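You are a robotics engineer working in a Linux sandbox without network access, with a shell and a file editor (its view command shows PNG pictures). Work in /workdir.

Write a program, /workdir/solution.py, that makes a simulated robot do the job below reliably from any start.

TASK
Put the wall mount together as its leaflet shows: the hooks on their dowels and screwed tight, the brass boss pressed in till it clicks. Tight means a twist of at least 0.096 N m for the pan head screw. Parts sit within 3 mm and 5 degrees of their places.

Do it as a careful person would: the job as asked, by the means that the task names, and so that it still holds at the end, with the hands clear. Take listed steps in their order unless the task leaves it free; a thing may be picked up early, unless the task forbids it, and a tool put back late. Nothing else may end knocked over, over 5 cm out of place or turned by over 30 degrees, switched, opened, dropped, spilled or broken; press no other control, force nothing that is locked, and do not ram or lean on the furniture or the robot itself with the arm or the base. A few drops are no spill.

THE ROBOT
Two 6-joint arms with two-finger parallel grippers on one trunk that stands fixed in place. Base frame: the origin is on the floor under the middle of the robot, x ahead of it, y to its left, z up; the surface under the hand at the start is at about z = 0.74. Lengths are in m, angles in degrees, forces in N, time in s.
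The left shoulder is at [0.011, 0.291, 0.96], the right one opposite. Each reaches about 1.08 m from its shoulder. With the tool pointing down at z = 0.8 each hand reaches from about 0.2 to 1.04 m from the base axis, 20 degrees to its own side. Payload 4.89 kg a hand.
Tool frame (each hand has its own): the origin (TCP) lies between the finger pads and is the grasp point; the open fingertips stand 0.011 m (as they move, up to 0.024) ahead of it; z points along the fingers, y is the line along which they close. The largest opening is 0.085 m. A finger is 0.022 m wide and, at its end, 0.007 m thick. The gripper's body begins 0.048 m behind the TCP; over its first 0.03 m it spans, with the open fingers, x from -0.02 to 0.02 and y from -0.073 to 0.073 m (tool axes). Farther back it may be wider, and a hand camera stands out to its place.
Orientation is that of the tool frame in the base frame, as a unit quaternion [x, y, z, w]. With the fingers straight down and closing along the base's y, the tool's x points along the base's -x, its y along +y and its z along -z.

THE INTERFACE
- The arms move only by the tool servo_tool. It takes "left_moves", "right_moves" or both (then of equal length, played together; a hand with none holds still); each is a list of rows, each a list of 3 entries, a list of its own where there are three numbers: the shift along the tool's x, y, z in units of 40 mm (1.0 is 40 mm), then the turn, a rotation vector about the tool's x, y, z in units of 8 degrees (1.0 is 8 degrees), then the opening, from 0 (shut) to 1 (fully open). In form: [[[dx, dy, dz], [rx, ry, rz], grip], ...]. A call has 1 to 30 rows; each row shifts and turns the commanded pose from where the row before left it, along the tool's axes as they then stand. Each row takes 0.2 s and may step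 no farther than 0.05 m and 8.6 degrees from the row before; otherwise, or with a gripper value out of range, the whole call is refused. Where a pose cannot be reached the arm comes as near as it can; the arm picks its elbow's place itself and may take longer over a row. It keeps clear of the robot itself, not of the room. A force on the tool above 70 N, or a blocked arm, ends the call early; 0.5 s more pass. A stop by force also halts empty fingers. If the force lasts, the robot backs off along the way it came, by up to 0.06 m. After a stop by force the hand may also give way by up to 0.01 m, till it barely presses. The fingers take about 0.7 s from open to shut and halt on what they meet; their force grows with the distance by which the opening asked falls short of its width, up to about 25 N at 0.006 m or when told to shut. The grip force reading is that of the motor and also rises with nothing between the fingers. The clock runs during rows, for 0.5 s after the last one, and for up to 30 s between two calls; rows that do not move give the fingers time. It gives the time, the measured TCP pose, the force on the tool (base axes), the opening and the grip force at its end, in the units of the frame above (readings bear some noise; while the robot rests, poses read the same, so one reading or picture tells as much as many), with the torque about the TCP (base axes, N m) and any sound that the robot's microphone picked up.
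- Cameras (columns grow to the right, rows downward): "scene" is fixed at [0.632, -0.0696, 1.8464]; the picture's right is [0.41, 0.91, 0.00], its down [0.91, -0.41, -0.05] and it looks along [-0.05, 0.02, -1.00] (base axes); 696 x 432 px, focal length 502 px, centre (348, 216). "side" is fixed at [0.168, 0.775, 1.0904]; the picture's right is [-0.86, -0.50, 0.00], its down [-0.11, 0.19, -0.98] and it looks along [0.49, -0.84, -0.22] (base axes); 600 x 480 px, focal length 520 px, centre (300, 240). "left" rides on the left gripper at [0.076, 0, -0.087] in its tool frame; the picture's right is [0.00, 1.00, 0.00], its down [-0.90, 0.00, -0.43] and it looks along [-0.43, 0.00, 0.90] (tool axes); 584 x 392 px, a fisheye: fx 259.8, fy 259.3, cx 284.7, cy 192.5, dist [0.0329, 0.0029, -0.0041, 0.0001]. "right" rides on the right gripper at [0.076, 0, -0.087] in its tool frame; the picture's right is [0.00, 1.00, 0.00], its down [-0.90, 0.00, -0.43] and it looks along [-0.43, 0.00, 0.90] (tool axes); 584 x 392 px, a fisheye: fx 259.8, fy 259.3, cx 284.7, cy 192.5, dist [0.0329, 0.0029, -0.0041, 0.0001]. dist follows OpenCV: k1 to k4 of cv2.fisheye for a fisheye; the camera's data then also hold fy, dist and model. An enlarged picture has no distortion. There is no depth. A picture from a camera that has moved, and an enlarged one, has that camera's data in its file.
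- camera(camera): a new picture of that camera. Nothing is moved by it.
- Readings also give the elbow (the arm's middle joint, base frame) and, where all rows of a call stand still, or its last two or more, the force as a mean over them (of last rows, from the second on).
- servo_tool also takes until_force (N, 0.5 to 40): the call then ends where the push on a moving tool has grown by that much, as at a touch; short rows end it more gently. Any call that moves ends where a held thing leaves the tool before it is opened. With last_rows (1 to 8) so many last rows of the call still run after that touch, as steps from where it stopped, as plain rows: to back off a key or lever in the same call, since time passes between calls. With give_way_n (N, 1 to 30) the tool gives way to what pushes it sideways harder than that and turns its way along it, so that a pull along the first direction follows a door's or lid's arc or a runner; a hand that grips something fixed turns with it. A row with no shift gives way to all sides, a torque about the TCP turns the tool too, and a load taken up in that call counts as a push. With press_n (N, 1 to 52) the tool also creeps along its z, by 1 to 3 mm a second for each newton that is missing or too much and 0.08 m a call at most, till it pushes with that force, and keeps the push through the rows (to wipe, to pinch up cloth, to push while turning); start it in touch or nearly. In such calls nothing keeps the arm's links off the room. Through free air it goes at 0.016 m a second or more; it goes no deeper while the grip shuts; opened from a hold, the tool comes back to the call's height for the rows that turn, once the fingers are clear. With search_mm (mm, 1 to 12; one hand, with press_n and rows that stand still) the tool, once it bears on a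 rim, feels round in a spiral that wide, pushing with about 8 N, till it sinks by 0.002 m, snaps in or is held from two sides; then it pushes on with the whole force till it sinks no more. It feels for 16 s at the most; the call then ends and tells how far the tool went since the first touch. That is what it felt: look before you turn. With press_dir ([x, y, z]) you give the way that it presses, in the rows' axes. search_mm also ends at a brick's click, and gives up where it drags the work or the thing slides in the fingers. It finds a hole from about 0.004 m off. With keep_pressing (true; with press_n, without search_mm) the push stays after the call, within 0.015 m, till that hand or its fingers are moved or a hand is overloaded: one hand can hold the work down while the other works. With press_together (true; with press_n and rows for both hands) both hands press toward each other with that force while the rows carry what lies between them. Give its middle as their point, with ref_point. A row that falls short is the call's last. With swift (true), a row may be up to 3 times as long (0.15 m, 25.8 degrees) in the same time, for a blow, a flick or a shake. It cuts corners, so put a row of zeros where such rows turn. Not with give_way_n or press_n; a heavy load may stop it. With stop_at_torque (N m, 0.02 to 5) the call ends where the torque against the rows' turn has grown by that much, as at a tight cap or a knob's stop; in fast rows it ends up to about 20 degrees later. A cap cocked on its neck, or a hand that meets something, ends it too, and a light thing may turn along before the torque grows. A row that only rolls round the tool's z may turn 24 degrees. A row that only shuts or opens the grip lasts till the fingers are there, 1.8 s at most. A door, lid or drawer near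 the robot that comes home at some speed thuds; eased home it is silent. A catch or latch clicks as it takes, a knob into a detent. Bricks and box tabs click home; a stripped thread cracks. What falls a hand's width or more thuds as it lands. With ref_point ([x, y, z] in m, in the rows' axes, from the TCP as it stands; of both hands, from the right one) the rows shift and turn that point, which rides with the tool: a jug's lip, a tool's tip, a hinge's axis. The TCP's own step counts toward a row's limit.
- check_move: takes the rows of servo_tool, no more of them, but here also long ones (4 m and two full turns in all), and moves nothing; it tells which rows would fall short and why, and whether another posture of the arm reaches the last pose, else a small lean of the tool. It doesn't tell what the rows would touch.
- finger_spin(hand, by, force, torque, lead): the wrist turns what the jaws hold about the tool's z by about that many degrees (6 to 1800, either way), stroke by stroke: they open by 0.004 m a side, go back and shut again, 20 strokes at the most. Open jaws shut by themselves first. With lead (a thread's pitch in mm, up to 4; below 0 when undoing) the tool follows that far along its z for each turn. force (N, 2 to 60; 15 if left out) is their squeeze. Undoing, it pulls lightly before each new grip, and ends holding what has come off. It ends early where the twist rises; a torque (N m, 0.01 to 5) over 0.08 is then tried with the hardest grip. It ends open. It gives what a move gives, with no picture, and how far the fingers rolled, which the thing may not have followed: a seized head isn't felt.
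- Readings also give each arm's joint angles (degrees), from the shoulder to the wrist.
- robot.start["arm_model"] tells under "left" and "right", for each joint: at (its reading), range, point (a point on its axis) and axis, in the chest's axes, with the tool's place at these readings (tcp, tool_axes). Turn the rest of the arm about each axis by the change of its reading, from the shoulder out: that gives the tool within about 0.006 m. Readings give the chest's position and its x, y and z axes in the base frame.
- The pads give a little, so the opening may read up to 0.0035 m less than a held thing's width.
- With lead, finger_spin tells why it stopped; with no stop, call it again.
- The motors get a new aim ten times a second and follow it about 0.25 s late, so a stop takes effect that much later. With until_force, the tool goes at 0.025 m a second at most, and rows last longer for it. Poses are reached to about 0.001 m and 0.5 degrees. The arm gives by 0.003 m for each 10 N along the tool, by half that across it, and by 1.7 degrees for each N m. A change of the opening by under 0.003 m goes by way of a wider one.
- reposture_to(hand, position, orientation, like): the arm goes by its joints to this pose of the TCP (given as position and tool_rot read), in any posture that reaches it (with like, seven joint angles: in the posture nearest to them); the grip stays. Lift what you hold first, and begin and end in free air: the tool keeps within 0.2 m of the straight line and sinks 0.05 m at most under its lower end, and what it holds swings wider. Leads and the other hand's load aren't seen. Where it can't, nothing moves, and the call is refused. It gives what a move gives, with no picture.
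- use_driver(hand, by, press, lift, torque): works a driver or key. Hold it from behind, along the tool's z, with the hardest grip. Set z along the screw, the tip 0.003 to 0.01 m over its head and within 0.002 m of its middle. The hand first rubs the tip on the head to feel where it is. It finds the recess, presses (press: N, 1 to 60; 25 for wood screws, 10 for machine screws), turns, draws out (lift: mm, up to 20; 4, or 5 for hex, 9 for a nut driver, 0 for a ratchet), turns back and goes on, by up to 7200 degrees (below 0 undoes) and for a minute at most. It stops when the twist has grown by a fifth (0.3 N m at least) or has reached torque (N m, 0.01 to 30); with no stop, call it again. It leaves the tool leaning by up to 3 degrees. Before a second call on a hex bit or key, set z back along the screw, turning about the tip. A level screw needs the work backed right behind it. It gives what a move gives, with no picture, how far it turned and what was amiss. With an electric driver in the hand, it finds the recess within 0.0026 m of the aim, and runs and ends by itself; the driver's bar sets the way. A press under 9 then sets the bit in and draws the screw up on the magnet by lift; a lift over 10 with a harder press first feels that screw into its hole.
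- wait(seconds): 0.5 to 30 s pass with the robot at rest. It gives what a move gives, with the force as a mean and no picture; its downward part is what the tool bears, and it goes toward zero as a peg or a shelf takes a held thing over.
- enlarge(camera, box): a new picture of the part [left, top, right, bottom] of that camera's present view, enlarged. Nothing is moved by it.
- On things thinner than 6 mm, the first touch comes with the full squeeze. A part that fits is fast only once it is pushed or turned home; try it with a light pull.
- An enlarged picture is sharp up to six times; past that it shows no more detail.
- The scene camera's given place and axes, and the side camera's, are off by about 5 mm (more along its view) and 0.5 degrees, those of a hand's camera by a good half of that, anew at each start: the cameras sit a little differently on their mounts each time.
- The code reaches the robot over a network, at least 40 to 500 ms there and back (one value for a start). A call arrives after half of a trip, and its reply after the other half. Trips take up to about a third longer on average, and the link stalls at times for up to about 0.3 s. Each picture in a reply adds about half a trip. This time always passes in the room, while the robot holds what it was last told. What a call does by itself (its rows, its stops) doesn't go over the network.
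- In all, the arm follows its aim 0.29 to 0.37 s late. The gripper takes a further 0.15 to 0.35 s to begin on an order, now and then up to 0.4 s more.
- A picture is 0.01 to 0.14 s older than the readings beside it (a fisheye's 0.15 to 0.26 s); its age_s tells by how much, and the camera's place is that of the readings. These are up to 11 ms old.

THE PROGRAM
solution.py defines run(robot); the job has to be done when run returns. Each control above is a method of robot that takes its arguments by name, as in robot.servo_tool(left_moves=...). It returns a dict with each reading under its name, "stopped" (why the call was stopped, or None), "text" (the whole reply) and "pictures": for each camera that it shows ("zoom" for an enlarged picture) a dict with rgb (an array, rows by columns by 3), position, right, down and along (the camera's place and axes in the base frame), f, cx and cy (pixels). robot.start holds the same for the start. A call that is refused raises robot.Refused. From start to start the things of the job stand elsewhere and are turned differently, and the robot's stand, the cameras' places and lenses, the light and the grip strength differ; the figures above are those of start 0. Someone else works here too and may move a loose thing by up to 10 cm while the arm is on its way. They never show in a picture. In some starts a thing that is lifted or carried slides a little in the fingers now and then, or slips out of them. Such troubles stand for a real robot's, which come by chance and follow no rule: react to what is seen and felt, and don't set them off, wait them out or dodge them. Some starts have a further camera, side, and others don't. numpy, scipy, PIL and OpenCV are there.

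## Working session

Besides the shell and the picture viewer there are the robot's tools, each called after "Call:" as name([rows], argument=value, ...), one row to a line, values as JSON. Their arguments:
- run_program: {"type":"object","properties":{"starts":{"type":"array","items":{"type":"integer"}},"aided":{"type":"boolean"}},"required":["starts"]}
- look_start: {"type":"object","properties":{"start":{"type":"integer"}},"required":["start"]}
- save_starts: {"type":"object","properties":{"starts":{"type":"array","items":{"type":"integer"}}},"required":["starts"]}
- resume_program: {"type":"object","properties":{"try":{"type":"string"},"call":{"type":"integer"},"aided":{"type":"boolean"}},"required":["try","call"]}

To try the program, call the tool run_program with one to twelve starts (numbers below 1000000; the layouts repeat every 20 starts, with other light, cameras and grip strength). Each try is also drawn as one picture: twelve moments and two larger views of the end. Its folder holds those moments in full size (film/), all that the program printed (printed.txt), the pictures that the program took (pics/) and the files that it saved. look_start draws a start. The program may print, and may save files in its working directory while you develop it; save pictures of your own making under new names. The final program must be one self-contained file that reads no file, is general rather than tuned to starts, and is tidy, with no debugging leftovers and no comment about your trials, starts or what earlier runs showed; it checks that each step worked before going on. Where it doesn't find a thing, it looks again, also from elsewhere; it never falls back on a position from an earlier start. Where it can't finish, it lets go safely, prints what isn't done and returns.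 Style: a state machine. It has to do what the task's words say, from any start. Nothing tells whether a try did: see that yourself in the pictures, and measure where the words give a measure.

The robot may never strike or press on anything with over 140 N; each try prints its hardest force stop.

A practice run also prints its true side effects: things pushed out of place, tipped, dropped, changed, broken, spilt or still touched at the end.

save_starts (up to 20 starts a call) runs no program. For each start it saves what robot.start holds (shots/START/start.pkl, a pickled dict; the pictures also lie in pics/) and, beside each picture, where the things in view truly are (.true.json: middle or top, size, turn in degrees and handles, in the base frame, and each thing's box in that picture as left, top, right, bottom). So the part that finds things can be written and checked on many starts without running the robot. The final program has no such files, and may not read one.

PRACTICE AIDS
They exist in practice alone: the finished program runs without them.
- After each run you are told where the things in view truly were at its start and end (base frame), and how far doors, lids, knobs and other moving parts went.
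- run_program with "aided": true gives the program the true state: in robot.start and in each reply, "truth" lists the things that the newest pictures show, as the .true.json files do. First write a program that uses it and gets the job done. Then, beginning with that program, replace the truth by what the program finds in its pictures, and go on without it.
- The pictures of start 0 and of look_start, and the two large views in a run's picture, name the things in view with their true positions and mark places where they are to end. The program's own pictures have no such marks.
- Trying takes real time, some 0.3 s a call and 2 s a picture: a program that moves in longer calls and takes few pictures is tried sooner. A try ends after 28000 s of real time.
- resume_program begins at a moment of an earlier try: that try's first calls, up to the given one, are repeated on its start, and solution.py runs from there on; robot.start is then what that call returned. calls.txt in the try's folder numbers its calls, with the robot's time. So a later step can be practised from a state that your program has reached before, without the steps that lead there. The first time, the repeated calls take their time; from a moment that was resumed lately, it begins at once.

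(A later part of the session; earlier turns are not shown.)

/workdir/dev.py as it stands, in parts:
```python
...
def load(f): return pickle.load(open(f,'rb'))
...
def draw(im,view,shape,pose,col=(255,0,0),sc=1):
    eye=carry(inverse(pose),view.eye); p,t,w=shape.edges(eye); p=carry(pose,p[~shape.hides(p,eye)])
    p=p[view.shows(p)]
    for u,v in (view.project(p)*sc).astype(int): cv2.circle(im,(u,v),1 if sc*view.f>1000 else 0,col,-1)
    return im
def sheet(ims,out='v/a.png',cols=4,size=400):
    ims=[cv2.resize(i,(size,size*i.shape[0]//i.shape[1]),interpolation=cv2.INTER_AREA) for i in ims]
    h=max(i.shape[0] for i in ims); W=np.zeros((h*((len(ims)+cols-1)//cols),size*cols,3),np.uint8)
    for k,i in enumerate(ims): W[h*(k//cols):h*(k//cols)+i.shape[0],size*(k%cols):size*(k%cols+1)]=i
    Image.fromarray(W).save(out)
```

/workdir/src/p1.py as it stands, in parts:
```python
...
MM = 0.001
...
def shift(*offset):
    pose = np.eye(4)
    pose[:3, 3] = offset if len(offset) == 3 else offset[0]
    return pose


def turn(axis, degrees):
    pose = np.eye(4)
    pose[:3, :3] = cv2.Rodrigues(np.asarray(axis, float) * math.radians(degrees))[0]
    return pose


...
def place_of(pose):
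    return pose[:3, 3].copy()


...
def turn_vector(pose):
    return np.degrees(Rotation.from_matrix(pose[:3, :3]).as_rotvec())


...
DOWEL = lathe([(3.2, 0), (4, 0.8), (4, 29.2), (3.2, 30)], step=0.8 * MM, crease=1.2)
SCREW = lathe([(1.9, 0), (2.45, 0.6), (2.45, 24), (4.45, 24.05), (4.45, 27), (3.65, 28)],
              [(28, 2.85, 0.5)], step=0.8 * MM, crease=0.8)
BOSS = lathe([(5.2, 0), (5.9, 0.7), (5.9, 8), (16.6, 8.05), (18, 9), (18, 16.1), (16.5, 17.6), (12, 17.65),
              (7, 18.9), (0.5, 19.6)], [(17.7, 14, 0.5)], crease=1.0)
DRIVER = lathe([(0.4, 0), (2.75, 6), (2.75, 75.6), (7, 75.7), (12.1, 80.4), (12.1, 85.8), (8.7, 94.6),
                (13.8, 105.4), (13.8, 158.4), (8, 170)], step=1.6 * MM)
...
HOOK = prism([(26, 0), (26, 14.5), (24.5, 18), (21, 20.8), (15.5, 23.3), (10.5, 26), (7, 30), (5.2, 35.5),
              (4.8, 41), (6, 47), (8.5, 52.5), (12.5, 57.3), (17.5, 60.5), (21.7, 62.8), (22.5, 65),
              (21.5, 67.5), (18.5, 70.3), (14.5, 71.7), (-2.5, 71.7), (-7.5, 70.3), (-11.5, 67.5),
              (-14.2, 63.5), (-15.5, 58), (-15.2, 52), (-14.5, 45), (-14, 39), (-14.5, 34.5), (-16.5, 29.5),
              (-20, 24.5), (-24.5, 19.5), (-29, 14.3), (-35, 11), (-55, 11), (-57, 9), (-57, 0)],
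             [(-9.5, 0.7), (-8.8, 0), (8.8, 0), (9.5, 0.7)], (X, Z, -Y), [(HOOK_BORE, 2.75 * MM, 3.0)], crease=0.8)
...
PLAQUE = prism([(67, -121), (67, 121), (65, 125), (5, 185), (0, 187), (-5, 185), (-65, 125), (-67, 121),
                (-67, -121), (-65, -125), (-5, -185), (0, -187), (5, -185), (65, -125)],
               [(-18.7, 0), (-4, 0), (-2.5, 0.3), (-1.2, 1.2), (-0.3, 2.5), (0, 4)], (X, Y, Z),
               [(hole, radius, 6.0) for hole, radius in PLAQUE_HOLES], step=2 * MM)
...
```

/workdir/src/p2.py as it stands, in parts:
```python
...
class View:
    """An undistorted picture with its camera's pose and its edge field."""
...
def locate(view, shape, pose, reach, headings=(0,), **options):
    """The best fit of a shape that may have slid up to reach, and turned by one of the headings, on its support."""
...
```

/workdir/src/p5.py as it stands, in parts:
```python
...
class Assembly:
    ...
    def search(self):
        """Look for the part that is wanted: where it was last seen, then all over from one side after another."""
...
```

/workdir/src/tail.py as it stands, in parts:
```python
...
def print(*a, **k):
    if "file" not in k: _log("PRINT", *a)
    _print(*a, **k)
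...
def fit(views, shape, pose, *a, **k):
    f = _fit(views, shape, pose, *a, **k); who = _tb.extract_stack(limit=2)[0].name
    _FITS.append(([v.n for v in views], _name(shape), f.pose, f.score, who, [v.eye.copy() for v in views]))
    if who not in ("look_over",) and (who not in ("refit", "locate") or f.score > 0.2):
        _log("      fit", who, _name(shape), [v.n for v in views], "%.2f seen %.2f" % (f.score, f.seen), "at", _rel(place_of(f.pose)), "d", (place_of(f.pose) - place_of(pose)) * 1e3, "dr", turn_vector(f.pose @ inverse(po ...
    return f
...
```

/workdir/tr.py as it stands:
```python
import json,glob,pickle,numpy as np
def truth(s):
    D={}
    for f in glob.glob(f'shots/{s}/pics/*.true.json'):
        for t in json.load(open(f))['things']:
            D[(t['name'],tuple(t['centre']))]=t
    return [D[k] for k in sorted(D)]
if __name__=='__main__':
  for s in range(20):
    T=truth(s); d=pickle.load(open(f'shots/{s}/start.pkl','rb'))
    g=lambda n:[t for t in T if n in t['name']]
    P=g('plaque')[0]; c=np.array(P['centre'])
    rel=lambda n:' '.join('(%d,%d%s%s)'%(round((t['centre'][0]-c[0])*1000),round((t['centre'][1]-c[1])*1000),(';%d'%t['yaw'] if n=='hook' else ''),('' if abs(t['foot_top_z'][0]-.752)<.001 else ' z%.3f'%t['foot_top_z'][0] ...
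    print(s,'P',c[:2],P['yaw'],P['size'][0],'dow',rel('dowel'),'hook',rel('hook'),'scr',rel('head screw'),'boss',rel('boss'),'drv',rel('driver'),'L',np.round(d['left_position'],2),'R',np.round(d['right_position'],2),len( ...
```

```bash
cd /workdir && grep -v "  err" runs/012_start10/log.txt | head -60 | cut -c1-200; cat dev.py
```

```text
   0.0 == FIND_PLAQUE put in the right dowel
   0.0     pic 1 scene f482
   0.0       fit find_plaque PLAQUE [1] 0.71 seen 1.00 at [766.75  43.31 770.5 ] d [ 0.75 -0.69  0.  ] dr [0.   0.   0.14]
   0.0       fit find_plaque PLAQUE [1] 0.07 seen 1.00 at [513.87  58.39 770.5 ] d [-4.13 -1.61  0.  ] dr [0.  0.  0.3]
   0.0       fit find_plaque PLAQUE [1] 0.10 seen 1.00 at [514.06 158.14 770.5 ] d [-3.94  2.14  0.  ] dr [0.  0.  0.4]
   0.0       fit find_plaque PLAQUE [1] 0.08 seen 1.00 at [515.01 -28.88 770.5 ] d [-2.99 -0.88  0.  ] dr [ 0.    0.   -0.66]
   0.0 == CALIBRATE put in the right dowel
   4.2     #2 servo_ r n12  at [727.4 -30.  907.8] F[ 0.2 -0.1  0. ] T[-0.01  0.01  0.03] w85.3 
   4.2     pic 2 right f712
   4.2       fit locate PLAQUE [2] 0.62 seen 0.81 at [767.12  50.61 770.5 ] d [ 0.37 -0.21  0.  ] dr [ 0.    0.   -0.59]
   8.0     #4 servo_ r n11  at [786.2  51.  907.6] F[-0.2  0.1 -0.6] T[ 0.01 -0.04  0.  ] w85.3 
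   8.0     pic 3 right f529
   8.0       fit locate PLAQUE [3] 0.65 seen 0.76 at [763.99  47.49 770.5 ] d [-0.13 -0.12  0.  ] dr [0.   0.   0.02]
  10.8     #6 servo_ l n7  at [ 420.5  479.4 1081.8] F[ 0.1  0.  -0.5] T[ 0.01  0.01 -0.01] w85.5 
  13.5     #7 servo_ r n9  at [735.   73.7 902.8] F[0.4 0.2 1. ] T[0.01 0.01 0.01] w85.3 
  13.5     pic 4 right f602
  13.5       fit locate PLAQUE [4] 0.60 seen 0.81 at [760.84  48.32 770.5 ] d [-0.14 -0.17  0.  ] dr [0.   0.   0.13]
  16.6     #9 servo_ r n9  at [669.6  48.1 893.9] F[-0.8  0.  -0.2] T[-0.05  0.03  0.04] w85.3 
  16.6     pic 5 right f687
  16.6       fit locate PLAQUE [5] 0.73 seen 0.74 at [763.7  46.7 770.5] d [-0.15 -0.62  0.  ] dr [ 0.   0.  -0.4]
  16.6 cal right [ 3.44  0.9  -2.19] [ 0.28  0.15 -0.49] [763.14  51.02 770.48] 0.0901188344136519
  21.0     #11 servo_ r n14  at [-342.5 -529.6  310.5] F[ 0.4 -0.3  0.3] T[ 0.01  0.01 -0.01] w85.3 
  24.3     #12 servo_ l n12  at [-40.   75.9 137.8] F[-0.7  0.   0.5] T[ 0.01 -0.02  0.03] w85.5 
  24.3     pic 6 left f719
  28.0     #14 servo_ l n11  at [ 18.8  -0.5 138.7] F[-1.2  0.7  0.5] T[0.   0.01 0.  ] w85.5 
  28.0     pic 7 left f532
  31.2     #16 servo_ l n9  at [-30.9 -26.7 132.8] F[-0.1  0.5 -0.3] T[-0.02  0.03  0.02] w85.5 
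  31.2     pic 8 left f606
  34.4     #18 servo_ l n9  at [-92.1   0.  123.9] F[ 0.5 -0.7 -0.8] T[ 0.02  0.01 -0.01] w85.5 
  34.4     pic 9 left f690
  36.9     #20 servo_ l n6  at [-29.1  11.1 179.9] F[ 0.1 -0.6 -0.3] T[-0.02 -0.02 -0.01] w85.5 
  36.9     pic 10 left f703
  40.3     #22 servo_ l n10  at [ -8.1  21.6 146.3] F[ 0.   0.  -0.4] T[0.02 0.02 0.  ] w85.5 
  40.3     pic 11 left f620
  40.3 cpu 3.9
  40.3 PRINT Setback while about to put in the right dowel: the left camera shows too few of the plaque's holes
  40.3 == RECOVER put in the right dowel
  42.7     #24 servo_ l n5  at [ -8.3  22.3 177.2] F[0.  0.3 0.2] T[ 0.03 -0.02  0.  ] w85.5 
  42.7 truth [('dowel', [-181.0, 148.0, -3.0], 63.0, 0), ('hook', [-97.0, 403.0, 18.0], -82.0, 0), ('dowel', [-149.0, 371.0, -3.0], 102.0, 0), ('hook', [81.0, 367.0, 18.0], 115.0, 0), ('screw', [-163.
  42.7 == CALIBRATE put in the right dowel
  44.8     #25 servo_ l n6  at [-39.2  74.9 138.2] F[-0.5  0.6  0.3] T[ 0.   -0.01 -0.03] w85.5 
  44.8     pic 12 left f717
  48.4     #27 servo_ l n11  at [ 18.2   0.  137.8] F[-0.6 -1.2  0. ] T[-0.03 -0.01  0.  ] w85.5 
  48.4     pic 13 left f530
  48.4       fit locate PLAQUE [13] 0.20 seen 0.77 at [0.19 1.81 0.48] d [ 0.05 -0.71  0.  ] dr [ 0.    0.   -1.27]
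  51.6     #29 servo_ l n9  at [-30.3 -23.8 132.6] F[ 0.  -0.7 -0.3] T[ 0.04 -0.01  0.02] w85.5 
  51.6     pic 14 left f603
  54.8     #31 servo_ l n9  at [-90.9   2.  123.9] F[-0.2  0.5  1.3] T[-0.01 -0.04  0.02] w85.5 
  54.8     pic 15 left f687
  57.4     #33 servo_ l n6  at [-28.7  14.  180. ] F[ 0.4 -0.2  0.8] T[-0.01 -0.02  0.02] w85.5 
  57.4     pic 16 left f704
  60.9     #35 servo_ l n10  at [ -8.7  23.8 147.1] F[ 0.4  0.5 -0.9] T[-0.01  0.01  0.02] w85.5 
  60.9     pic 17 left f622
  60.9       fit locate PLAQUE [17] 0.21 seen 0.80 at [3.39 4.46 0.48] d [0.2  0.66 0.  ] dr [ 0.    0.   -0.09]
  60.9 PRINT Setback while about to put in the right dowel: the left camera shows too few of the plaque's holes
  60.9 == RECOVER put in the right dowel
  63.3     #37 servo_ l n5  at [ -7.7  23.9 177.4] F[-0.2  0.6  0. ] T[ 0.   -0.03 -0.02] w85.5 
  63.3 truth [('dowel', [-181.0, 148.0, -3.0], 63.0, 0), ('hook', [-97.0, 403.0, 18.0], -82.0, 0), ('dowel', [-149.0, 371.0, -3.0], 102.0, 0), ('hook', [81.0, 367.0, 18.0], 115.0, 0), ('screw', [-163.
  63.3 == CALIBRATE put in the right dowel
  65.5     #38 servo_ l n6  at [-38.2  72.6 137.8] F[-0.5 -0.2 -0.8] T[ 0.03  0.04 -0.02] w85.5 
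import pickle,glob,time,sys
exec(''.join(open(f).read() for f in sorted(glob.glob('/workdir/src/p[0-9].py'))))
from PIL import Image
from tr import truth
np.set_printoptions(precision=2,suppress=True,linewidth=200)
def load(f): return pickle.load(open(f,'rb'))
def mountof(x): x=np.array(x); return shift(x[:3]*MM)@turn(x[3:],1)
CAL0={'left':mountof([ 0.37,-1.42,-0.49,-0.07,0.08,-0.06]),'right':mountof([ 0.16,-0.18,-2.02,0.03,0.19,-0.33])}
def rgb_of(view): return np.clip(np.exp(view.logs)-12,0,255).astype(np.uint8)
def draw(im,view,shape,pose,col=(255,0,0),sc=1):
    eye=carry(inverse(pose),view.eye); p,t,w=shape.edges(eye); p=carry(pose,p[~shape.hides(p,eye)])
    p=p[view.shows(p)]
    for u,v in (view.project(p)*sc).astype(int): cv2.circle(im,(u,v),1 if sc*view.f>1000 else 0,col,-1)
    return im
def sheet(ims,out='v/a.png',cols=4,size=400):
    ims=[cv2.resize(i,(size,size*i.shape[0]//i.shape[1]),interpolation=cv2.INTER_AREA) for i in ims]
    h=max(i.shape[0] for i in ims); W=np.zeros((h*((len(ims)+cols-1)//cols),size*cols,3),np.uint8)
    for k,i in enumerate(ims): W[h*(k//cols):h*(k//cols)+i.shape[0],size*(k%cols):size*(k%cols+1)]=i
    Image.fromarray(W).save(out)
```

```bash
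cd /workdir && cat >> dev.py <<'EOF'
def getview(run,n):
    pic,a=load('runs/%s/v/%03d.pkl'%(run,n)); pic=dict(pic,rgb=cv2.imdecode(pic['rgb'],1)); v=View(pic,*a); v.rgb=pic['rgb']; v.n=n; return v
SH=dict(DOWEL=DOWEL,SCREW=SCREW,BOSS=BOSS,DRIVER=DRIVER,HOOK=HOOK,PLAQUE=PLAQUE)
def show(run,ns,cols=4,size=400,who=None,out='v/a.png',minscore=0.0):
    fits=load('runs/%s/fits.pkl'%run); ims=[]
    for n in ns:
        v=getview(run,n); im=v.rgb.copy()
        c=[f for f in fits if n in f[0] and f[1] in SH and (who is None or f[4] in who) and f[3]>minscore]
        for name in {f[1] for f in c}:
            f=max([f for f in c if f[1]==name],key=lambda f:f[3]); v.eye=f[5][f[0].index(n)]; draw(im,v,SH[name],f[2])
        cv2.putText(im,str(n),(5,25),0,0.8,(255,255,0),2); ims.append(im)
    sheet(ims,out,cols,size)
EOF
python3 -c "
from dev import *
show('012_start10',[2,3,6,7,8,9],cols=3,size=450,who=())"
```

```text
(no output)
```

View /workdir/v/a.png

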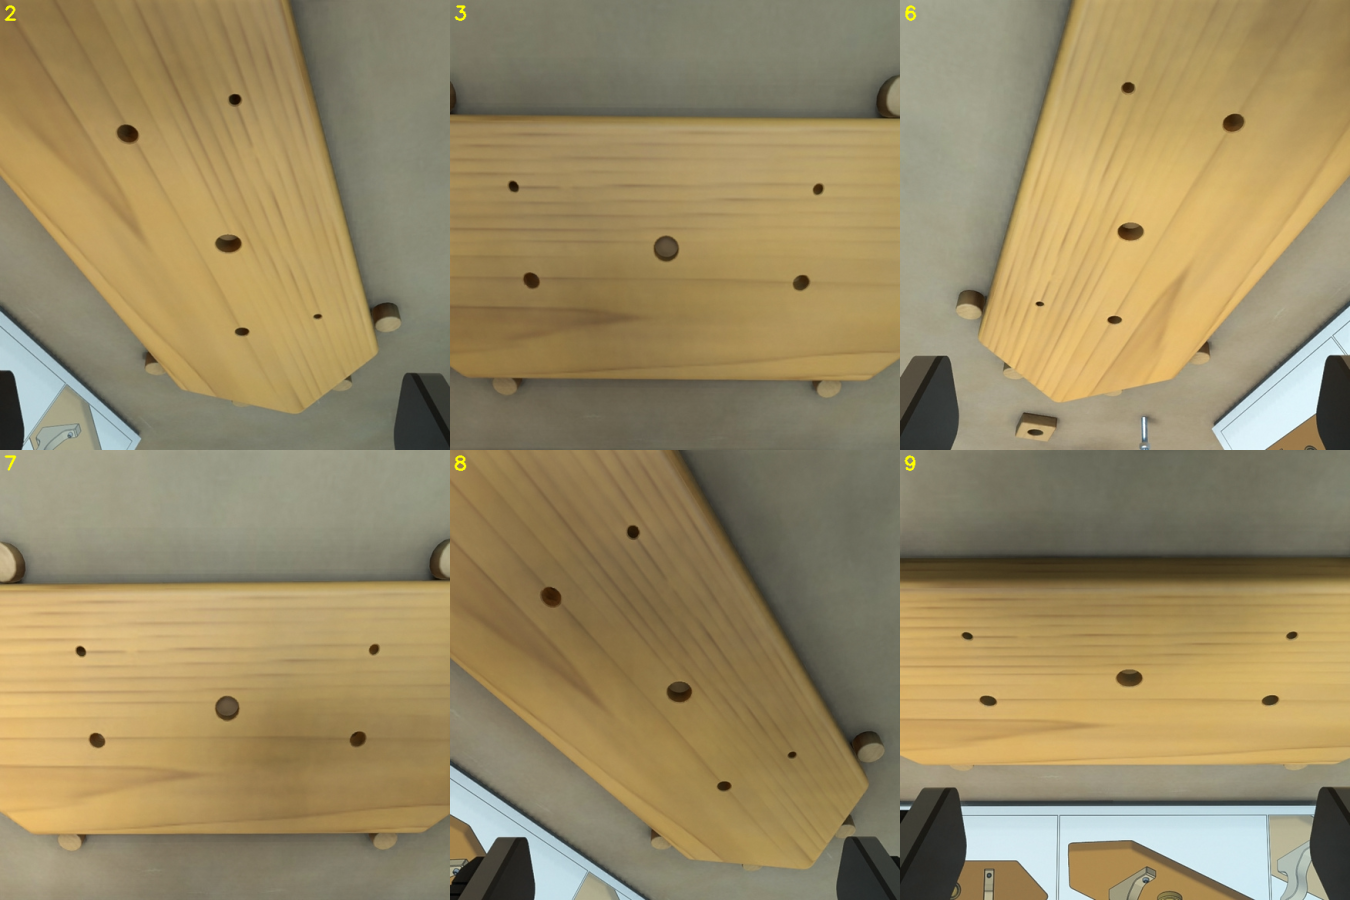

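```bash
cd /workdir && python3 -c "
from dev import *
P=shift(.76314,.05102,.77048)@turn(Z,.09)
for n in (6,7,8,9):
    v=getview('012_start10',n)
    f=locate(v,PLAQUE,P,0.03,(-1.5,0,1.5)); g=fit([v],PLAQUE,f.pose,[3,3,5,0.5,0.5,1],3*MM)
    print(n,'%.2f'%f.score,place_of(f.pose)*1e3,'%.2f'%g.score,place_of(g.pose)*1e3,turn_vector(g.pose))
"; grep -h " cal " runs/01[02]*/log.txt | cut -c1-120
```

```text
6 0.06 [764.93  55.7  770.48] 0.75 [767.62  46.99 763.01] [ 0.14 -0.4   0.16]
7 0.21 [763.22  52.67 770.48] 0.75 [765.15  52.95 763.46] [ 0.1  -0.23  0.09]
8 0.14 [757.8   47.51 770.48] 0.41 [760.84  52.6  766.98] [-0.56  0.74 -0.36]
9 0.15 [759.56  53.67 770.48] 0.82 [767.37  53.41 763.44] [ 0.06 -0.32  0.15]
  16.3 cal right [ 1.03 -0.64 -0.95] [ 0.08  0.01 -0.16] [712.5  -50.07 769.78] -0.059214359639243305
  32.5 cal left [ 0.71 -1.61  0.08] [-0.1   0.01 -0.06] [713.41 -49.95 769.99] -0.1859578062030146
  14.5 cal right [ 0.72 -0.58  1.26] [ 0.02 -0.31  0.29] [ 714.3  -100.28  770.14] -0.27672080391368314
  31.5 cal left [-2.23 -0.01 -0.2 ] [0.35 0.17 0.35] [ 713.13 -100.29  769.95] -0.03628431289386184
  14.1 cal right [ 0.89 -0.7  -0.16] [0.32 0.02 0.  ] [762.04 -50.36 771.15] -0.15836496779718437
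  37.4 cal left [-0.21 -1.98  6.04] [-0.2   0.03  0.22] [763.03 -50.51 770.02] 0.025219670657066772
  14.0 cal right [ 0.91  0.81 -4.69] [0.17 0.32 0.04] [463.01 -49.78 770.06] 0.026944328588033247
  30.7 cal left [-0.41  1.04  2.13] [0.06 0.16 0.07] [462.86 -50.4  769.44] 0.13058827226805597
  16.6 cal right [ 3.44  0.9  -2.19] [ 0.28  0.15 -0.49] [763.14  51.02 770.48] 0.0901188344136519
  14.1 cal right [0.23 1.29 2.34] [-0.   -0.22  0.08] [663.47 -49.6  770.88] -0.0229144929987969
  31.1 cal left [-1.41 -1.44 -3.03] [-0.08 -0.19  0.46] [663.1  -50.17 771.  ] -0.18830489715145174
  13.8 cal right [-0.13 -2.77 -5.59] [ 0.05 -0.08  0.12] [764.32 -49.61 771.12] 0.05329552643945613
  30.9 cal left [-0.15 -1.73 -1.13] [ 0.13  0.05 -0.03] [763.09 -49.82 769.81] -0.06512030420307048
  20.5 cal right [-2.29 -0.07  3.36] [ 0.18 -0.02  0.07] [563.98  49.3  771.22] -0.01162910657489162
  39.5 cal left [-0.15 -0.47 -4.23] [ 0.19  0.14 -0.01] [563.47  50.13 770.41] 0.18133346966540037
  16.6 cal right [-2.29 -4.11 -0.75] [-0.01 -0.19  0.22] [762.5   -0.84 769.94] 0.09084825311103546
  36.4 cal left [-1.53 -1.77  1.24] [-0.21  0.16 -0.12] [763.38  -0.39 770.16] 0.02707684010593641
  23.0 cal right [-0.07 -0.23  2.75] [-0.07 -0.09 -0.19] [ 764.03 -150.84  770.81] 0.023932583384558316
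  42.9 cal left [-1.69  5.76 -0.79] [0.   0.09 0.29] [ 763.27 -149.99  770.97] -0.15175160624563733
  19.0 cal right [1.77 1.07 3.17] [ 0.51 -0.02 -0.45] [762.44 -49.9  770.39] 0.3146032068139352
  36.7 cal left [-0.38 -1.37  0.9 ] [ 0.02 -0.16  0.24] [763.48 -49.88 770.35] -0.02447691066651315
  14.6 cal right [-0.72  3.59 -1.45] [ 0.27 -0.23  0.08] [762.63 -99.07 770.88] -0.008133365250282142
  32.2 cal left [ 0.66 -0.62  2.92] [0.01 0.1  0.43] [ 762.8  -100.23  770.82] -0.05968205105283234
```

```bash
cd /workdir && awk '/== APPROACH put on the right hook/{f=1} /APPROACH put on the left hook/{f=0} f' runs/012_start12/log.txt | grep -v "  err" | grep -v "fit refit.* 0\.[0-3]" | cut -c1-420 | head -90
```

```text
 124.3 == APPROACH put on the right hook
 128.4     #77 servo_ l n7  at [-114.5  280.5   98. ] F[-0.1 -0.6  0. ] T[ 0.   -0.01  0.  ] w29.9 
 128.4     pic 33 left f371
 128.4       fit refit HOOK [33] 0.75 seen 1.00 at [-111.7   281.07  -18.76] d [0.59 0.59 0.  ] dr [ 0.    0.   -0.06]
 128.4     pic 34 left f677
 128.4       fit refit HOOK [34] 0.71 seen 1.00 at [-112.03  280.99  -18.76] d [0.27 0.51 0.  ] dr [ 0.    0.   -0.01]
 128.4 == PICK put on the right hook
 130.8     #80 servo_ l n2  at [-115.2  281.3   85. ] F[ 0.5  0.8 -0.4] T[0.01 0.02 0.01] w29.9 
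 132.0     #81 servo_ l n2  at [-113.6  280.7   84.9] F[-0.1 -0.9 -0.9] T[-0.03 -0.01  0.01] w29.9 
 134.6     #82 servo_ l n9 {'until_force': 5} at [-113.1  280.6   49.2] F[-0.3  0.1  1. ] T[ 0.01  0.   -0.02] w29.9 
 136.2     #83 servo_ l n1  at [-113.2  280.6   49.1] F[0.3 0.5 0. ] T[-0.01  0.01  0.  ] w18.6 
 137.9     #84 servo_ l n4  at [-113.   280.6   60.9] F[ 0.8 -0.2 -0.2] T[ 0.01  0.   -0.03] w18.6 
 137.9 == AIM put on the right hook
 140.2     #85 servo_ l n11  at [-66.6 149.9  91.6] F[ 0.4 -0.3 -0.1] T[0.04 0.   0.01] w0.2 {'stopped': 'stopped in row 7 (left hand): the held thing left the tool; the commanded pose is now the measured one'}
 140.2 truth [('dowel', [5.0, -72.0, 0.0], -126.0, 0), ('hook', [72.0, 238.0, 17.0], -89.0, 0), ('dowel', [4.0, 72.0, 0.0], -103.0, 0), ('hook', [-127.0, 279.0, 17.0], -85.0, 0), ('screw', [-132.0, -244.0, -5.0], 45.0, 0), ('screw', [-96.0, -407.0, -5.0], 111.0, 0), ('boss', [-110.0, -73.0, -9.0], 97.0, 0), ('screwdriver', [65.0, -329.0, 66.0], -90.0, 1), ('plaque', [0.0, 0.0, -10.0], -90.0, 0)]
 140.2 PRINT Setback while about to put on the right hook: the left hand did not get through: stopped in row 7 (left hand): the held thing left the tool; the commanded pose is now the measured one
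 140.2 == RECOVER put on the right hook
 141.8     #86 servo_ l n1  at [-67.7 152.8  91.5] F[0.1 0.6 0.5] T[-0.04  0.03  0.01] w30.0 
 143.6     #87 servo_ l n5  at [-67.3 152.9 121.2] F[ 0.5  0.3 -0.3] T[0.02 0.   0.01] w30.0 
 145.5     #88 servo_ r n5  at [  88.5 -216.5  207.7] F[ 1.   0.1 -0.1] T[ 0.   -0.03  0.02] w84.8 
 145.5 truth [('dowel', [5.0, -72.0, 0.0], -126.0, 0), ('hook', [72.0, 238.0, 17.0], -89.0, 0), ('dowel', [4.0, 72.0, 0.0], -103.0, 0), ('hook', [-127.0, 279.0, 17.0], -85.0, 0), ('screw', [-132.0, -244.0, -5.0], 45.0, 0), ('screw', [-96.0, -407.0, -5.0], 111.0, 0), ('boss', [-110.0, -73.0, -9.0], 97.0, 0), ('screwdriver', [65.0, -329.0, 66.0], -90.0, 1), ('plaque', [0.0, 0.0, -10.0], -90.0, 0)]
 145.5 == NEXT_STEP put on the right hook
 145.5 grasp left cost 19 lean 0 spin 0 short 0 [ 71.79 236.58  17.09]
 145.5 == APPROACH put on the right hook
 147.4     #89 servo_ l n5  at [ 85.7 238.9  96.1] F[ 0.8 -0.4  0.7] T[ 0.01  0.   -0.01] w30.0 
 147.4     pic 35 left f365
 147.4     pic 36 left f669
 147.4       fit refit HOOK [36] 0.72 seen 1.00 at [ 87.38 238.15 -18.76] d [0.09 1.19 0.  ] dr [ 0.    0.   -0.02]
 147.4 cpu 3.4
 147.4 == PICK put on the right hook
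 152.4     #92 servo_ l n2  at [ 85.3 240.9  84.6] F[-0.3 -0.1  0.5] T[-0.01  0.   -0.02] w30.0 
 153.7     #93 servo_ l n2  at [ 85.4 238.7  84.7] F[ 0.1 -0.3  0.1] T[-0.01 -0.01  0.02] w30.0 
 154.9     #94 servo_ l n2  at [ 85.7 238.7  85.5] F[-0.7 -0.4  0. ] T[0.04 0.   0.02] w30.0 
 157.5     #95 servo_ l n9 {'until_force': 5} at [ 84.5 239.   49.5] F[-0.6 -0.3 -0.7] T[-0.01 -0.01 -0.02] w30.0 
 159.1     #96 servo_ l n1  at [ 84.5 239.   49.4] F[ 0.2 -0.3  0.7] T[ 0.01 -0.03  0.02] w18.9 
 160.7     #97 servo_ l n4  at [ 84.2 238.8  61.8] F[-0.3 -0.1  0.4] T[ 0.   -0.02 -0.03] w18.9 
 160.7 == AIM put on the right hook
 163.9     #98 servo_ l n10  at [  1.4 -47.6  99.8] F[ 0.4  0.4 -0.7] T[0.02 0.04 0.01] w18.9 
 163.9     pic 37 left f540
 163.9     pic 38 right f1424
 163.9       fit find DOWEL [37] 0.51 seen 1.00 at [  4.64 -72.18 -14.76] d [-0.3  -0.25  0.  ] dr [0. 0. 0.]
 163.9       mark 37 (array([-0.3 , -0.25,  0.  ]), array([  4.29, -72.04,  15.24]))
 163.9       fit find DOWEL [38] 0.59 seen 1.00 at [  5.73 -72.11 -14.76] d [ 0.8  -0.18  0.  ] dr [0. 0. 0.]
 163.9       mark 38 (array([ 0.8 , -0.18,  0.  ]), array([  5.38, -71.97,  15.24]))
 163.9       fit fit_held HOOK [37, 38] 0.60 seen 0.80 at [  3.57 -48.26  32.15] d [-0.54 -0.55  0.51] dr [-0.77  0.19 -0.6 ]
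 163.9 truth [('dowel', [5.0, -72.0, 0.0], -126.0, 0), ('hook', [-12.0, -48.0, 67.0], -90.0, 0), ('dowel', [4.0, 72.0, 0.0], -103.0, 0), ('hook', [-127.0, 279.0, 17.0], -85.0, 0), ('screw', [-132.0, -244.0, -5.0], 45.0, 0), ('screw', [-96.0, -407.0, -5.0], 111.0, 0), ('boss', [-110.0, -73.0, -9.0], 97.0, 0), ('plaque', [0.0, 0.0, -10.0], -90.0, 0), ('screwdriver', [65.0, -329.0, 66.0], -90.0, 1)]
 163.9 == INSERT put on the right hook
 166.8     #101 servo_ l n3  at [  1.5 -71.   85.9] F[ 0.4  0.1 -0.7] T[-0.02  0.01  0.01] w18.9 
 168.0     #102 servo_ l n2  at [  1.2 -72.5  85.8] F[-0.2 -0.5  0.1] T[-0.03 -0.03 -0.02] w18.9 
 169.2     #103 servo_ l n2  at [  2.2 -72.7  85.5] F[-0.2  0.4 -0.1] T[0.01 0.03 0.01] w18.9 
 170.5     #104 servo_ l n2  at [  2.  -72.9  85.2] F[ 0.4  0.  -0.6] T[0.03 0.01 0.02] w18.9 
 171.7     #105 servo_ l n2  at [  1.3 -71.8  85.2] F[-0.2  0.2 -0.9] T[0.01 0.   0.01] w18.9 
 173.9     #106 servo_ l n7 {'until_force': 3} at [  1.6 -71.9  78.5] F[-0.5  0.2 -0.1] T[0.   0.01 0.01] w18.9 
 176.3     #107 servo_ l n8 {'until_force': 4} at [  1.5 -71.8  68.3] F[-0.7  0.3  2.8] T[-0.01  0.03 -0.02] w18.9 
 176.3 == RELEASE put on the right hook
 177.8     #108 servo_ l n1  at [  1.5 -71.9  66.3] F[-0.1  0.6  0.4] T[-0.01 -0.01 -0.01] w29.8 
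 179.6     #109 servo_ l n5  at [  1.  -71.6 113.5] F[-0.2  0.1  0. ] T[0.   0.02 0.01] w29.8 
 179.6     pic 39 left f668
 179.6     pic 40 right f1399
 179.6       fit check HOOK [39, 40] 0.60 seen 0.99 at [  3.95 -71.56   0.93] d [-0.34  0.48  0.99] dr [-0.17  0.22  0.07]
 179.6       fit check HOOK [39, 40] 0.59 seen 0.99 at [  3.94 -71.55   0.95] d [-0.35  0.49 -3.  ] dr [-0.17  0.18  0.09]
 179.6       fit check HOOK [39, 40] 0.47 seen 0.99 at [  3.75 -72.07   1.87] d [-0.54 -0.03 -6.07] dr [-0.62  0.47 -0.64]
 179.6       fit check HOOK [39, 40] 0.22 seen 0.97 at [  2.87 -71.51   9.96] d [-1.42  0.53 -1.98] dr [0.02 0.2  0.13]
 179.6 truth [('dowel', [4.0, -72.0, 0.0], -124.0, 1), ('hook', [-11.0, -71.0, 36.0], -90.0, 0), ('dowel', [4.0, 72.0, 0.0], -103.0, 0), ('hook', [-127.0, 279.0, 17.0], -85.0, 0), ('screw', [-132.0, -244.0, -5.0], 45.0, 0), ('screw', [-96.0, -407.0, -5.0], 111.0, 0), ('boss', [-110.0, -73.0, -9.0], 97.0, 0), ('plaque', [0.0, 0.0, -10.0], -90.0, 0), ('screwdriver', [65.0, -329.0, 66.0], -90.0, 1)]
 179.6 == NEXT_STEP put on the right hook
 179.6 grasp left cost 19 lean 1 spin 0 short 0 [-11.42 -71.42  36.83]
 179.6 == SEARCH put on the left hook
 186.1     #112 servo_ l n16  at [-245.1  530.2  310.1] F[0.9 0.1 0.1] T[ 0.    0.01 -0.02] w29.8 
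 190.3     #113 servo_ r n17  at [-12.9 -72.  290.4] F[-0.3  0.4 -0.5] T[0.   0.02 0.  ] w84.8 
 190.3     pic 41 right f563
 190.3       fit refit BOSS [41] 0.85 seen 1.00 at [-109.67  -72.13  -18.76] d [1.17 1.1  0.  ] dr [0. 0. 0.]
 190.3     pic 42 right f899
 200.6     #116 servo_ r n9  at [ -48.8 -134.3  269.4] F[0.7 0.1 0. ] T[-0.01  0.01 -0.03] w84.8 
 200.6     pic 43 right f600
 200.6       fit refit BOSS [43] 0.85 seen 1.00 at [-109.98  -72.68  -18.76] d [0.86 0.55 0.  ] dr [0. 0. 0.]
 211.1     #118 servo_ r n9  at [-244.2 -428.7  308.6] F[-0.1 -0.9  0.3] T[-0.02 -0.02  0.01] w84.8 
 215.4     #119 servo_ l n13  at [-49.4  -9.3 270.1] F[ 0.2 -0.5 -0.1] T[ 0.01 -0.01  0.  ] w84.9 
 215.4     pic 44 left f602
 215.4       fit refit BOSS [44] 0.78 seen 1.00 at [-110.24  -72.56  -18.76] d [0.61 0.67 0.  ] dr [0. 0. 0.]
 227.0     #121 servo_ l n10  at [-77.6 387.9 278.9] F[0.7 0.6 0.2] T[-0.02 -0.04  0.01] w84.9 
 227.0     pic 45 left f592
 227.0       fit refit HOOK [45] 0.61 seen 1.00 at [-112.11  280.71  -18.76] d [1.02 0.5  0.  ] dr [0.   0.   5.14]
 227.0     pic 46 left f1104
 227.0 parts [('screwdriver', [64.0, -330.0, 66.0], 0), ('boss', [-111.0, -73.0, -9.0], 0), ('screw', [-132.0, -243.0, -5.0], 0), ('screw', [-96.0, -407.0, -5.0], 0), ('dowel', [5.0, -72.0, 0.0], 1), ('dowel', [4.0, 72.0, 0.0], 0), ('hook', [-11.0, -71.0, 37.0], 0), ('hook', [-128.0, 279.0, 17.0], 0)]
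 227.0 cpu 32.3
 227.0 == NEXT_STEP put on the left hook
 227.0 grasp left cost 15 lean 0 spin 0 short 0 [-127.57  279.2    17.09]
```

```bash
cd /workdir && cat > fh.py <<'EOF'
from dev import *
import re
for d in sorted(glob.glob('runs/%s_start*'%sys.argv[1])):
    groups={}
    for l in open(d+'/log.txt'):
        if 'fit fit_held' in l:
            m=re.search(r'fit_held (\w+) (\[.*?\]) (\S+) seen (\S+) at (\[.*?\]) d (\[.*?\]) dr (\[.*?\])',l); groups.setdefault((m[1],m[2]),[]).append((float(m[3]),np.array(m[5][1:-1].split(),float),np.array(m[6][1:-1].split(),float),m[7]))
    for k,g in groups.items():
        if len(g)>1:
            b=max(g,key=lambda x:x[0]); print(d[5:],k,len(g),'first %.2f best %.2f'%(g[0][0],b[0]),'total d',b[1]-(g[0][1]-g[0][2]),'idx',[x[0] for x in g].index(b[0]))
EOF
python3 fh.py 012; python3 fh.py 010
```

```text
012_start12 ('DRIVER', '[74, 75]') 2 first 0.44 best 0.67 total d [-0.66 -0.62 -5.73] idx 1
012_start12 ('BOSS', '[105, 106]') 2 first 0.19 best 0.73 total d [ 0.22  0.21 -4.87] idx 1
012_start13 ('DOWEL', '[31, 32]') 70 first 0.48 best 0.50 total d [0.74 0.46 0.62] idx 9
012_start13 ('DRIVER', '[83, 84]') 70 first 0.24 best 0.50 total d [-7.01 -1.72  2.25] idx 13
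012_start15 ('DOWEL', '[30, 31]') 70 first 0.48 best 0.50 total d [ 0.13 -0.2   0.29] idx 1
012_start15 ('HOOK', '[36, 37]') 29 first 0.25 best 0.57 total d [  3.81  -0.44 -13.03] idx 28
012_start15 ('DRIVER', '[67, 68]') 2 first 0.32 best 0.66 total d [-4.73  0.72 -6.61] idx 1
012_start15 ('DRIVER', '[82, 83]') 7 first 0.22 best 0.57 total d [-4.95 -1.76 -2.78] idx 6
012_start6 ('DRIVER', '[70, 71]') 70 first 0.48 best 0.48 total d [-2.13 -1.05 -2.52] idx 0
012_start6 ('DRIVER', '[81, 82]') 2 first 0.28 best 0.52 total d [-0.57  0.7  -7.27] idx 1
012_start6 ('BOSS', '[90, 91]') 2 first 0.10 best 0.73 total d [ 0.72 -2.18 -5.45] idx 1
012_start8 ('DRIVER', '[79, 80]') 32 first 0.16 best 0.51 total d [ -5.22  -0.06 -13.05] idx 31
012_start8 ('BOSS', '[89, 90]') 2 first 0.27 best 0.72 total d [ 0.11  0.43 -5.03] idx 1
012_start9 ('DOWEL', '[23, 24]') 3 first 0.47 best 0.62 total d [0.46 1.4  1.33] idx 2
010_start0 ('DRIVER', '[65, 66]') 2 first 0.31 best 0.57 total d [5.79 0.37 1.03] idx 1
010_start1 ('DOWEL', '[23, 24]') 70 first 0.35 best 0.43 total d [1.63 0.68 0.14] idx 3
010_start2 ('BOSS', '[72, 73]') 3 first 0.46 best 0.62 total d [-0.4  -1.97  0.19] idx 2
010_start4 ('DRIVER', '[63, 64]') 2 first 0.33 best 0.56 total d [-1.7  -0.04 -8.01] idx 1
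```

```bash
cd /workdir && python3 - <<'EOF'
import glob,re
for d in sorted(glob.glob('runs/012_start*')):
    g={}
    for l in open(d+'/log.txt'):
        if 'fit withdraw' in l:
            m=re.search(r'SCREW (\[.*?\]) (\S+) seen (\S+) at (\[.*?\])',l); g.setdefault(m[1],[]).append((float(m[2]),float(m[3]),float(m[4][1:-1].split()[2])))
    for k,v in g.items(): print(d[9:],k,' '.join('%.2f@%.1f'%(a,c) for a,b,c in v),'seen',v[0][1])
EOF
grep -h "use_dr" runs/012_start{9,12,14}/log.txt | sed "s/{'hand.*0.2}//" | cut -c1-200
```

```text
start12 [72, 73] 0.61@-9.2 0.61@-9.2 0.26@-4.6 0.10@-4.1 0.09@1.8 0.03@3.0 seen 0.99
start12 [79, 80] 0.25@-11.7 0.22@-9.0 0.24@-5.9 0.59@-1.4 0.59@-1.4 0.36@1.3 seen 1.0
start12 [86, 87] 0.46@-11.2 0.61@-9.3 0.42@-6.5 0.19@-2.1 0.06@-1.6 0.03@1.6 seen 1.0
start12 [97, 98] 0.68@-11.8 0.69@-11.8 0.41@-7.2 0.23@-2.4 0.07@-1.6 0.05@3.0 seen 1.0
start13 [66, 67] 0.59@-12.0 0.40@-10.7 0.34@-6.5 0.35@-3.1 0.11@-1.4 0.08@-0.7 seen 1.0
start13 [81, 82] 0.60@-11.3 0.31@-8.8 0.03@-4.9 0.05@-1.9 0.04@-1.3 0.03@3.3 seen 1.0
start14 [66, 67] 0.56@-10.9 0.56@-10.9 0.28@-5.5 0.31@-3.5 0.29@-0.6 0.16@0.9 seen 1.0
start14 [73, 74] 0.07@-10.7 0.12@-7.9 0.09@-4.6 0.18@-1.6 0.38@-0.5 0.31@2.5 seen 1.0
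start14 [84, 85] 0.70@-11.2 0.70@-11.2 0.44@-6.9 0.08@-1.3 0.05@0.2 0.06@3.5 seen 1.0
start15 [65, 66] 0.28@-10.4 0.25@-9.4 0.11@-7.5 0.06@-4.1 0.08@1.2 0.06@2.0 seen 1.0
start15 [80, 81] 0.62@-12.4 0.60@-12.3 0.07@-7.6 0.08@-1.9 0.04@-0.8 0.03@2.6 seen 1.0
start6 [68, 69] 0.56@-12.1 0.45@-10.4 0.37@-5.5 0.16@-1.9 0.06@1.1 0.05@1.0 seen 1.0
start6 [79, 80] 0.48@-11.2 0.49@-11.2 0.37@-8.3 0.38@-4.6 0.05@-0.1 0.05@-0.0 seen 1.0
start8 [66, 67] 0.55@-11.9 0.45@-10.8 0.19@-6.5 0.07@-5.2 0.04@-0.7 0.03@4.1 seen 1.0
start8 [77, 78] 0.62@-13.0 0.34@-10.1 0.34@-7.3 0.33@-1.4 0.33@-1.3 0.31@2.2 seen 1.0
start9 [64, 65] 0.17@-11.1 0.18@-7.3 0.47@-2.5 0.48@-2.4 0.49@-2.0 0.19@2.2 seen 1.0
start9 [71, 72] 0.61@-12.0 0.38@-8.9 0.06@-7.0 0.06@-2.6 0.03@-1.6 0.04@3.9 seen 1.0
start9 [82, 83] 0.33@-13.5 0.05@-9.9 0.04@-6.2 0.06@-5.2 0.05@-0.3 0.06@1.4 seen 1.0
 400.7     #195 use_dr r n0  at [-42.6  74.6 167.6] F[ 0.4 -0.1  0.7] T[-0.06 -0.01  0.02] w28.2 {'stopped': 'the bit has found no recess'}
 473.9     #213 use_dr r n0  at [-43.3  72.2 168.5] F[ 0.7  0.1 -1. ] T[ 0.    0.03 -0.01] w28.2 {'turned': 596.0}
 529.8     #214 use_dr r n0  at [-42.7  74.  161.2] F[ 0.2 -0.4 -1.1] T[-0.01  0.    0.02] w28.2 {'turned': 940.0}
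 541.6     #215 use_dr r n0  at [-41.6  73.1 155.5] F[-0.4  1.  -1.3] T[ 0.1  -0.02  0.02] w27.5 {'stopped': 'the twist has grown', 'turned': 199.0}
 637.7     #236 use_dr r n0  at [-45.2 -70.5 169.2] F[ 0.1  0.2 -0.1] T[ 0.02 -0.01 -0.02] w27.5 {'turned': 562.0}
 684.8     #237 use_dr r n0  at [-47.1 -70.2 163.9] F[-0.5  0.3 -0.8] T[-0.02  0.01 -0.01] w27.5 {'turned': 729.0}
 726.5     #238 use_dr r n0  at [-45.7 -68.8 155. ] F[0.1 0.1 0.4] T[0.03 0.02 0.03] w27.5 {'stopped': 'the twist has grown', 'turned': 620.0}
 432.2     #208 use_dr r n0  at [-43.5  73.  171.8] F[ 0.2  0.7 -1.2] T[-0.01 -0.02 -0.03] w27.9 {'turned': 662.0}
 486.2     #209 use_dr r n0  at [-43.9  72.8 167.4] F[-0.4  0.1  0.5] T[-0.02  0.   -0.01] w27.9 {'turned': 854.0}
 522.8     #210 use_dr r n0  at [-41.4  73.8 162.5] F[-0.2  0.6  1.2] T[ 0.02 -0.03 -0.17] w27.9 {'stopped': 'the twist has grown', 'turned': 389.0}
 614.1     #230 use_dr r n0  at [-41.6 -71.5 175.7] F[-0.4  0.3  0.2] T[-0.01  0.01  0.  ] w27.9 {'stopped': 'the bit has found no recess'}
 697.9     #248 use_dr r n0  at [-44.9 -72.1 175.8] F[ 0.1  0.9 -1.9] T[ 0.04 -0.02  0.01] w27.9 {'turned': 802.0}
 760.8     #249 use_dr r n0  at [-45.2 -73.7 169. ] F[-1.6  0.1  1.6] T[-0.02  0.02  0.01] w27.9 {'stopped': 'the bit has found no recess', 'turned': 546.0}
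 833.0     #267 use_dr r n0  at [-44.5 -72.6 168.6] F[0.4 0.6 0.6] T[-0.01 -0.07  0.  ] w27.9 {'stopped': 'the twist has grown', 'turned': 340.0}
 350.9     #178 use_dr r n0  at [-41.1  70.3 171. ] F[-0.3 -0.8 -0.9] T[-0.01 -0.02 -0.02] w28.2 {'turned': 632.0}
 404.9     #179 use_dr r n0  at [-42.3  70.2 166.2] F[-0.4  0.  -1.2] T[ 0.01 -0.01  0.  ] w27.4 {'turned': 776.0}
 436.2     #180 use_dr r n0  at [-42.3  70.  158.1] F[-0.2  0.5  1.5] T[0.04 0.07 0.01] w27.4 {'stopped': 'the twist has grown', 'turned': 528.0}
 529.3     #200 use_dr r n0  at [-36.3 -74.4 164.6] F[ 0.2  0.1 -0.3] T[0.01 0.   0.01] w27.4 {'stopped': 'the bit has found no recess', 'turned': 381.0}
 609.3     #220 use_dr r n0  at [-46.1 -74.7 173.3] F[-1.2  0.4 -0.4] T[ 0.02 -0.01 -0.03] w27.4 {'turned': 624.0}
 660.7     #221 use_dr r n0  at [-46.  -73.9 169.2] F[-0.5 -0.2  0. ] T[ 0.01 -0.01  0.02] w27.4 {'turned': 916.0}
 703.7     #222 use_dr r n0  at [-44.9 -72.5 162.8] F[1.1 0.7 1.6] T[ 0.04 -0.12  0.01] w27.4 {'stopped': 'the twist has grown', 'turned': 509.0}
```

```bash
cd /workdir && sed -n '/#210 use_dr/,/== DRIVE/p' runs/012_start12/log.txt | grep -v "  err" | cut -c1-330 | head -30; python3 -c "
from dev import *
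show('012_start12',[72,73,97,98,79,80,105,106],cols=4,size=380)"
```

```text
 522.8     #210 use_dr r n0 {'hand': 'right', 'by': 7200, 'press': 10, 'lift': 4, 'torque': 0.2} at [-41.4  73.8 162.5] F[-0.2  0.6  1.2] T[ 0.02 -0.03 -0.17] w27.9 {'stopped': 'the twist has grown', 'turned': 389.0}
 522.8       truth [('screw', [-41.0, 72.0, 2.0], 23.0, 0), ('screw', [-41.0, -72.0, 13.0], 109.0, 0), ('screwdriver', [-42.0, 74.0, 98.0], -151.0, 1), ('plaque', [-1.0, 0.0, -10.0], -90.0, 0)]
 522.8 == WITHDRAW tighten the left screw
 529.7     #212 servo_ r n29  at [-42.3  74.9 169. ] F[ 0.8  0.6 -0.4] T[-0.01  0.01 -0.05] w27.9 
 531.0     #213 wait r n0 {'seconds': 0.6} at [-42.3  74.9 169. ] F[ 0.3 -0.1 -0.5] T[0.03 0.03 0.  ] w27.9 
 532.2     #214 wait r n0 {'seconds': 0.6} at [-42.3  74.9 169. ] F[-0.9 -0.9 -0.1] T[ 0.    0.01 -0.02] w27.9 
 533.5     #215 wait r n0 {'seconds': 0.6} at [-42.3  75.  169. ] F[ 0.4  0.2 -0.9] T[ 0.03  0.   -0.01] w27.9 
 533.5 hang 0.5
 533.5       truth [('screw', [-41.0, 72.0, 2.0], 28.0, 0), ('screw', [-41.0, -72.0, 13.0], 110.0, 0), ('screwdriver', [-43.0, 75.0, 105.0], -146.0, 2), ('plaque', [-1.0, 0.0, -10.0], -90.0, 0)]
 535.7     #217 servo_ r n6  at [-42.3  74.6 184.9] F[ 0.5 -0.2 -0.8] T[ 0.   -0.02 -0.02] w27.9 
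 535.7     pic 72 right f1480
 535.7     pic 73 left f1521
 535.7       fit withdraw SCREW [72, 73] 0.61 seen 0.99 at [-40.83  73.22  -9.17] d [0.29 1.77 2.52] dr [ 0.22  0.42 -0.  ]
 535.7       fit withdraw SCREW [72, 73] 0.61 seen 0.99 at [-40.83  73.22  -9.15] d [ 0.29  1.77 -0.47] dr [0.23 0.41 0.  ]
 535.7       fit withdraw SCREW [72, 73] 0.26 seen 1.00 at [-41.11  73.75  -4.58] d [0.01 2.3  1.11] dr [-0.4 -0.   0. ]
 535.7       fit withdraw SCREW [72, 73] 0.10 seen 1.00 at [-40.33  72.35  -4.08] d [ 0.79  0.9  -1.4 ] dr [-0.17  0.    0.  ]
 535.7       fit withdraw SCREW [72, 73] 0.09 seen 0.99 at [-42.96  73.54   1.83] d [-1.84  2.09  1.52] dr [ 0.24  1.01 -0.  ]
 535.7       fit withdraw SCREW [72, 73] 0.03 seen 1.00 at [-41.56  72.61   3.05] d [-0.44  1.16 -0.27] dr [-0.23  0.28 -0.  ]
 535.7 truth [('dowel', [4.0, -72.0, 0.0], -124.0, 0), ('hook', [-12.0, -71.0, 36.0], -90.0, 0), ('dowel', [3.0, 72.0, 0.0], -101.0, 0), ('hook', [-12.0, 72.0, 36.0], -90.0, 0), ('screw', [-41.0, 72.0, 2.0], 28.0, 0), ('screw', [-41.0, -72.0, 13.0], 110.0, 0), ('boss', [-110.0, -73.0, -9.0], 97.0, 0), ('screwdriver', [-43.0, 75.
 535.7 == NEXT_STEP tighten the left screw
 535.7 grasp right cost 26 lean 1 spin 0 short 0 [  65.78 -328.45   66.24]
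 535.7 == AIM tighten the right screw
 541.6     #220 servo_ r n13  at [-37.3 -82.7 187.3] F[ 0.5 -0.7 -0.9] T[ 0.02  0.01 -0.03] w27.9 
 541.6     pic 74 right f1186
 541.6     pic 75 left f1395
 541.6       fit find SCREW [74] 0.71 seen 1.00 at [-40.51 -71.11  -1.02] d [ 0.32 -0.23  0.  ] dr [0. 0. 0.]
 541.6       mark 74 (array([ 0.32, -0.23,  0.  ]), array([-40.51, -71.23,  26.98]))
 541.6       fit find SCREW [75] 0.47 seen 1.00 at [-41.48 -70.94  -1.02] d [-0.64 -0.06  0.  ] dr [0. 0. 0.]
 541.6       mark 75 (array([-0.64, -0.06,  0.  ]), array([-41.48, -71.06,  26.98]))
 541.6       fit fit_held DRIVER [74, 75] 0.44 seen 0.63 at [-39.98 -82.78  38.83] d [-0.58 -0.61 -3.6 ] dr [-0.23  0.08  0.  ]
```

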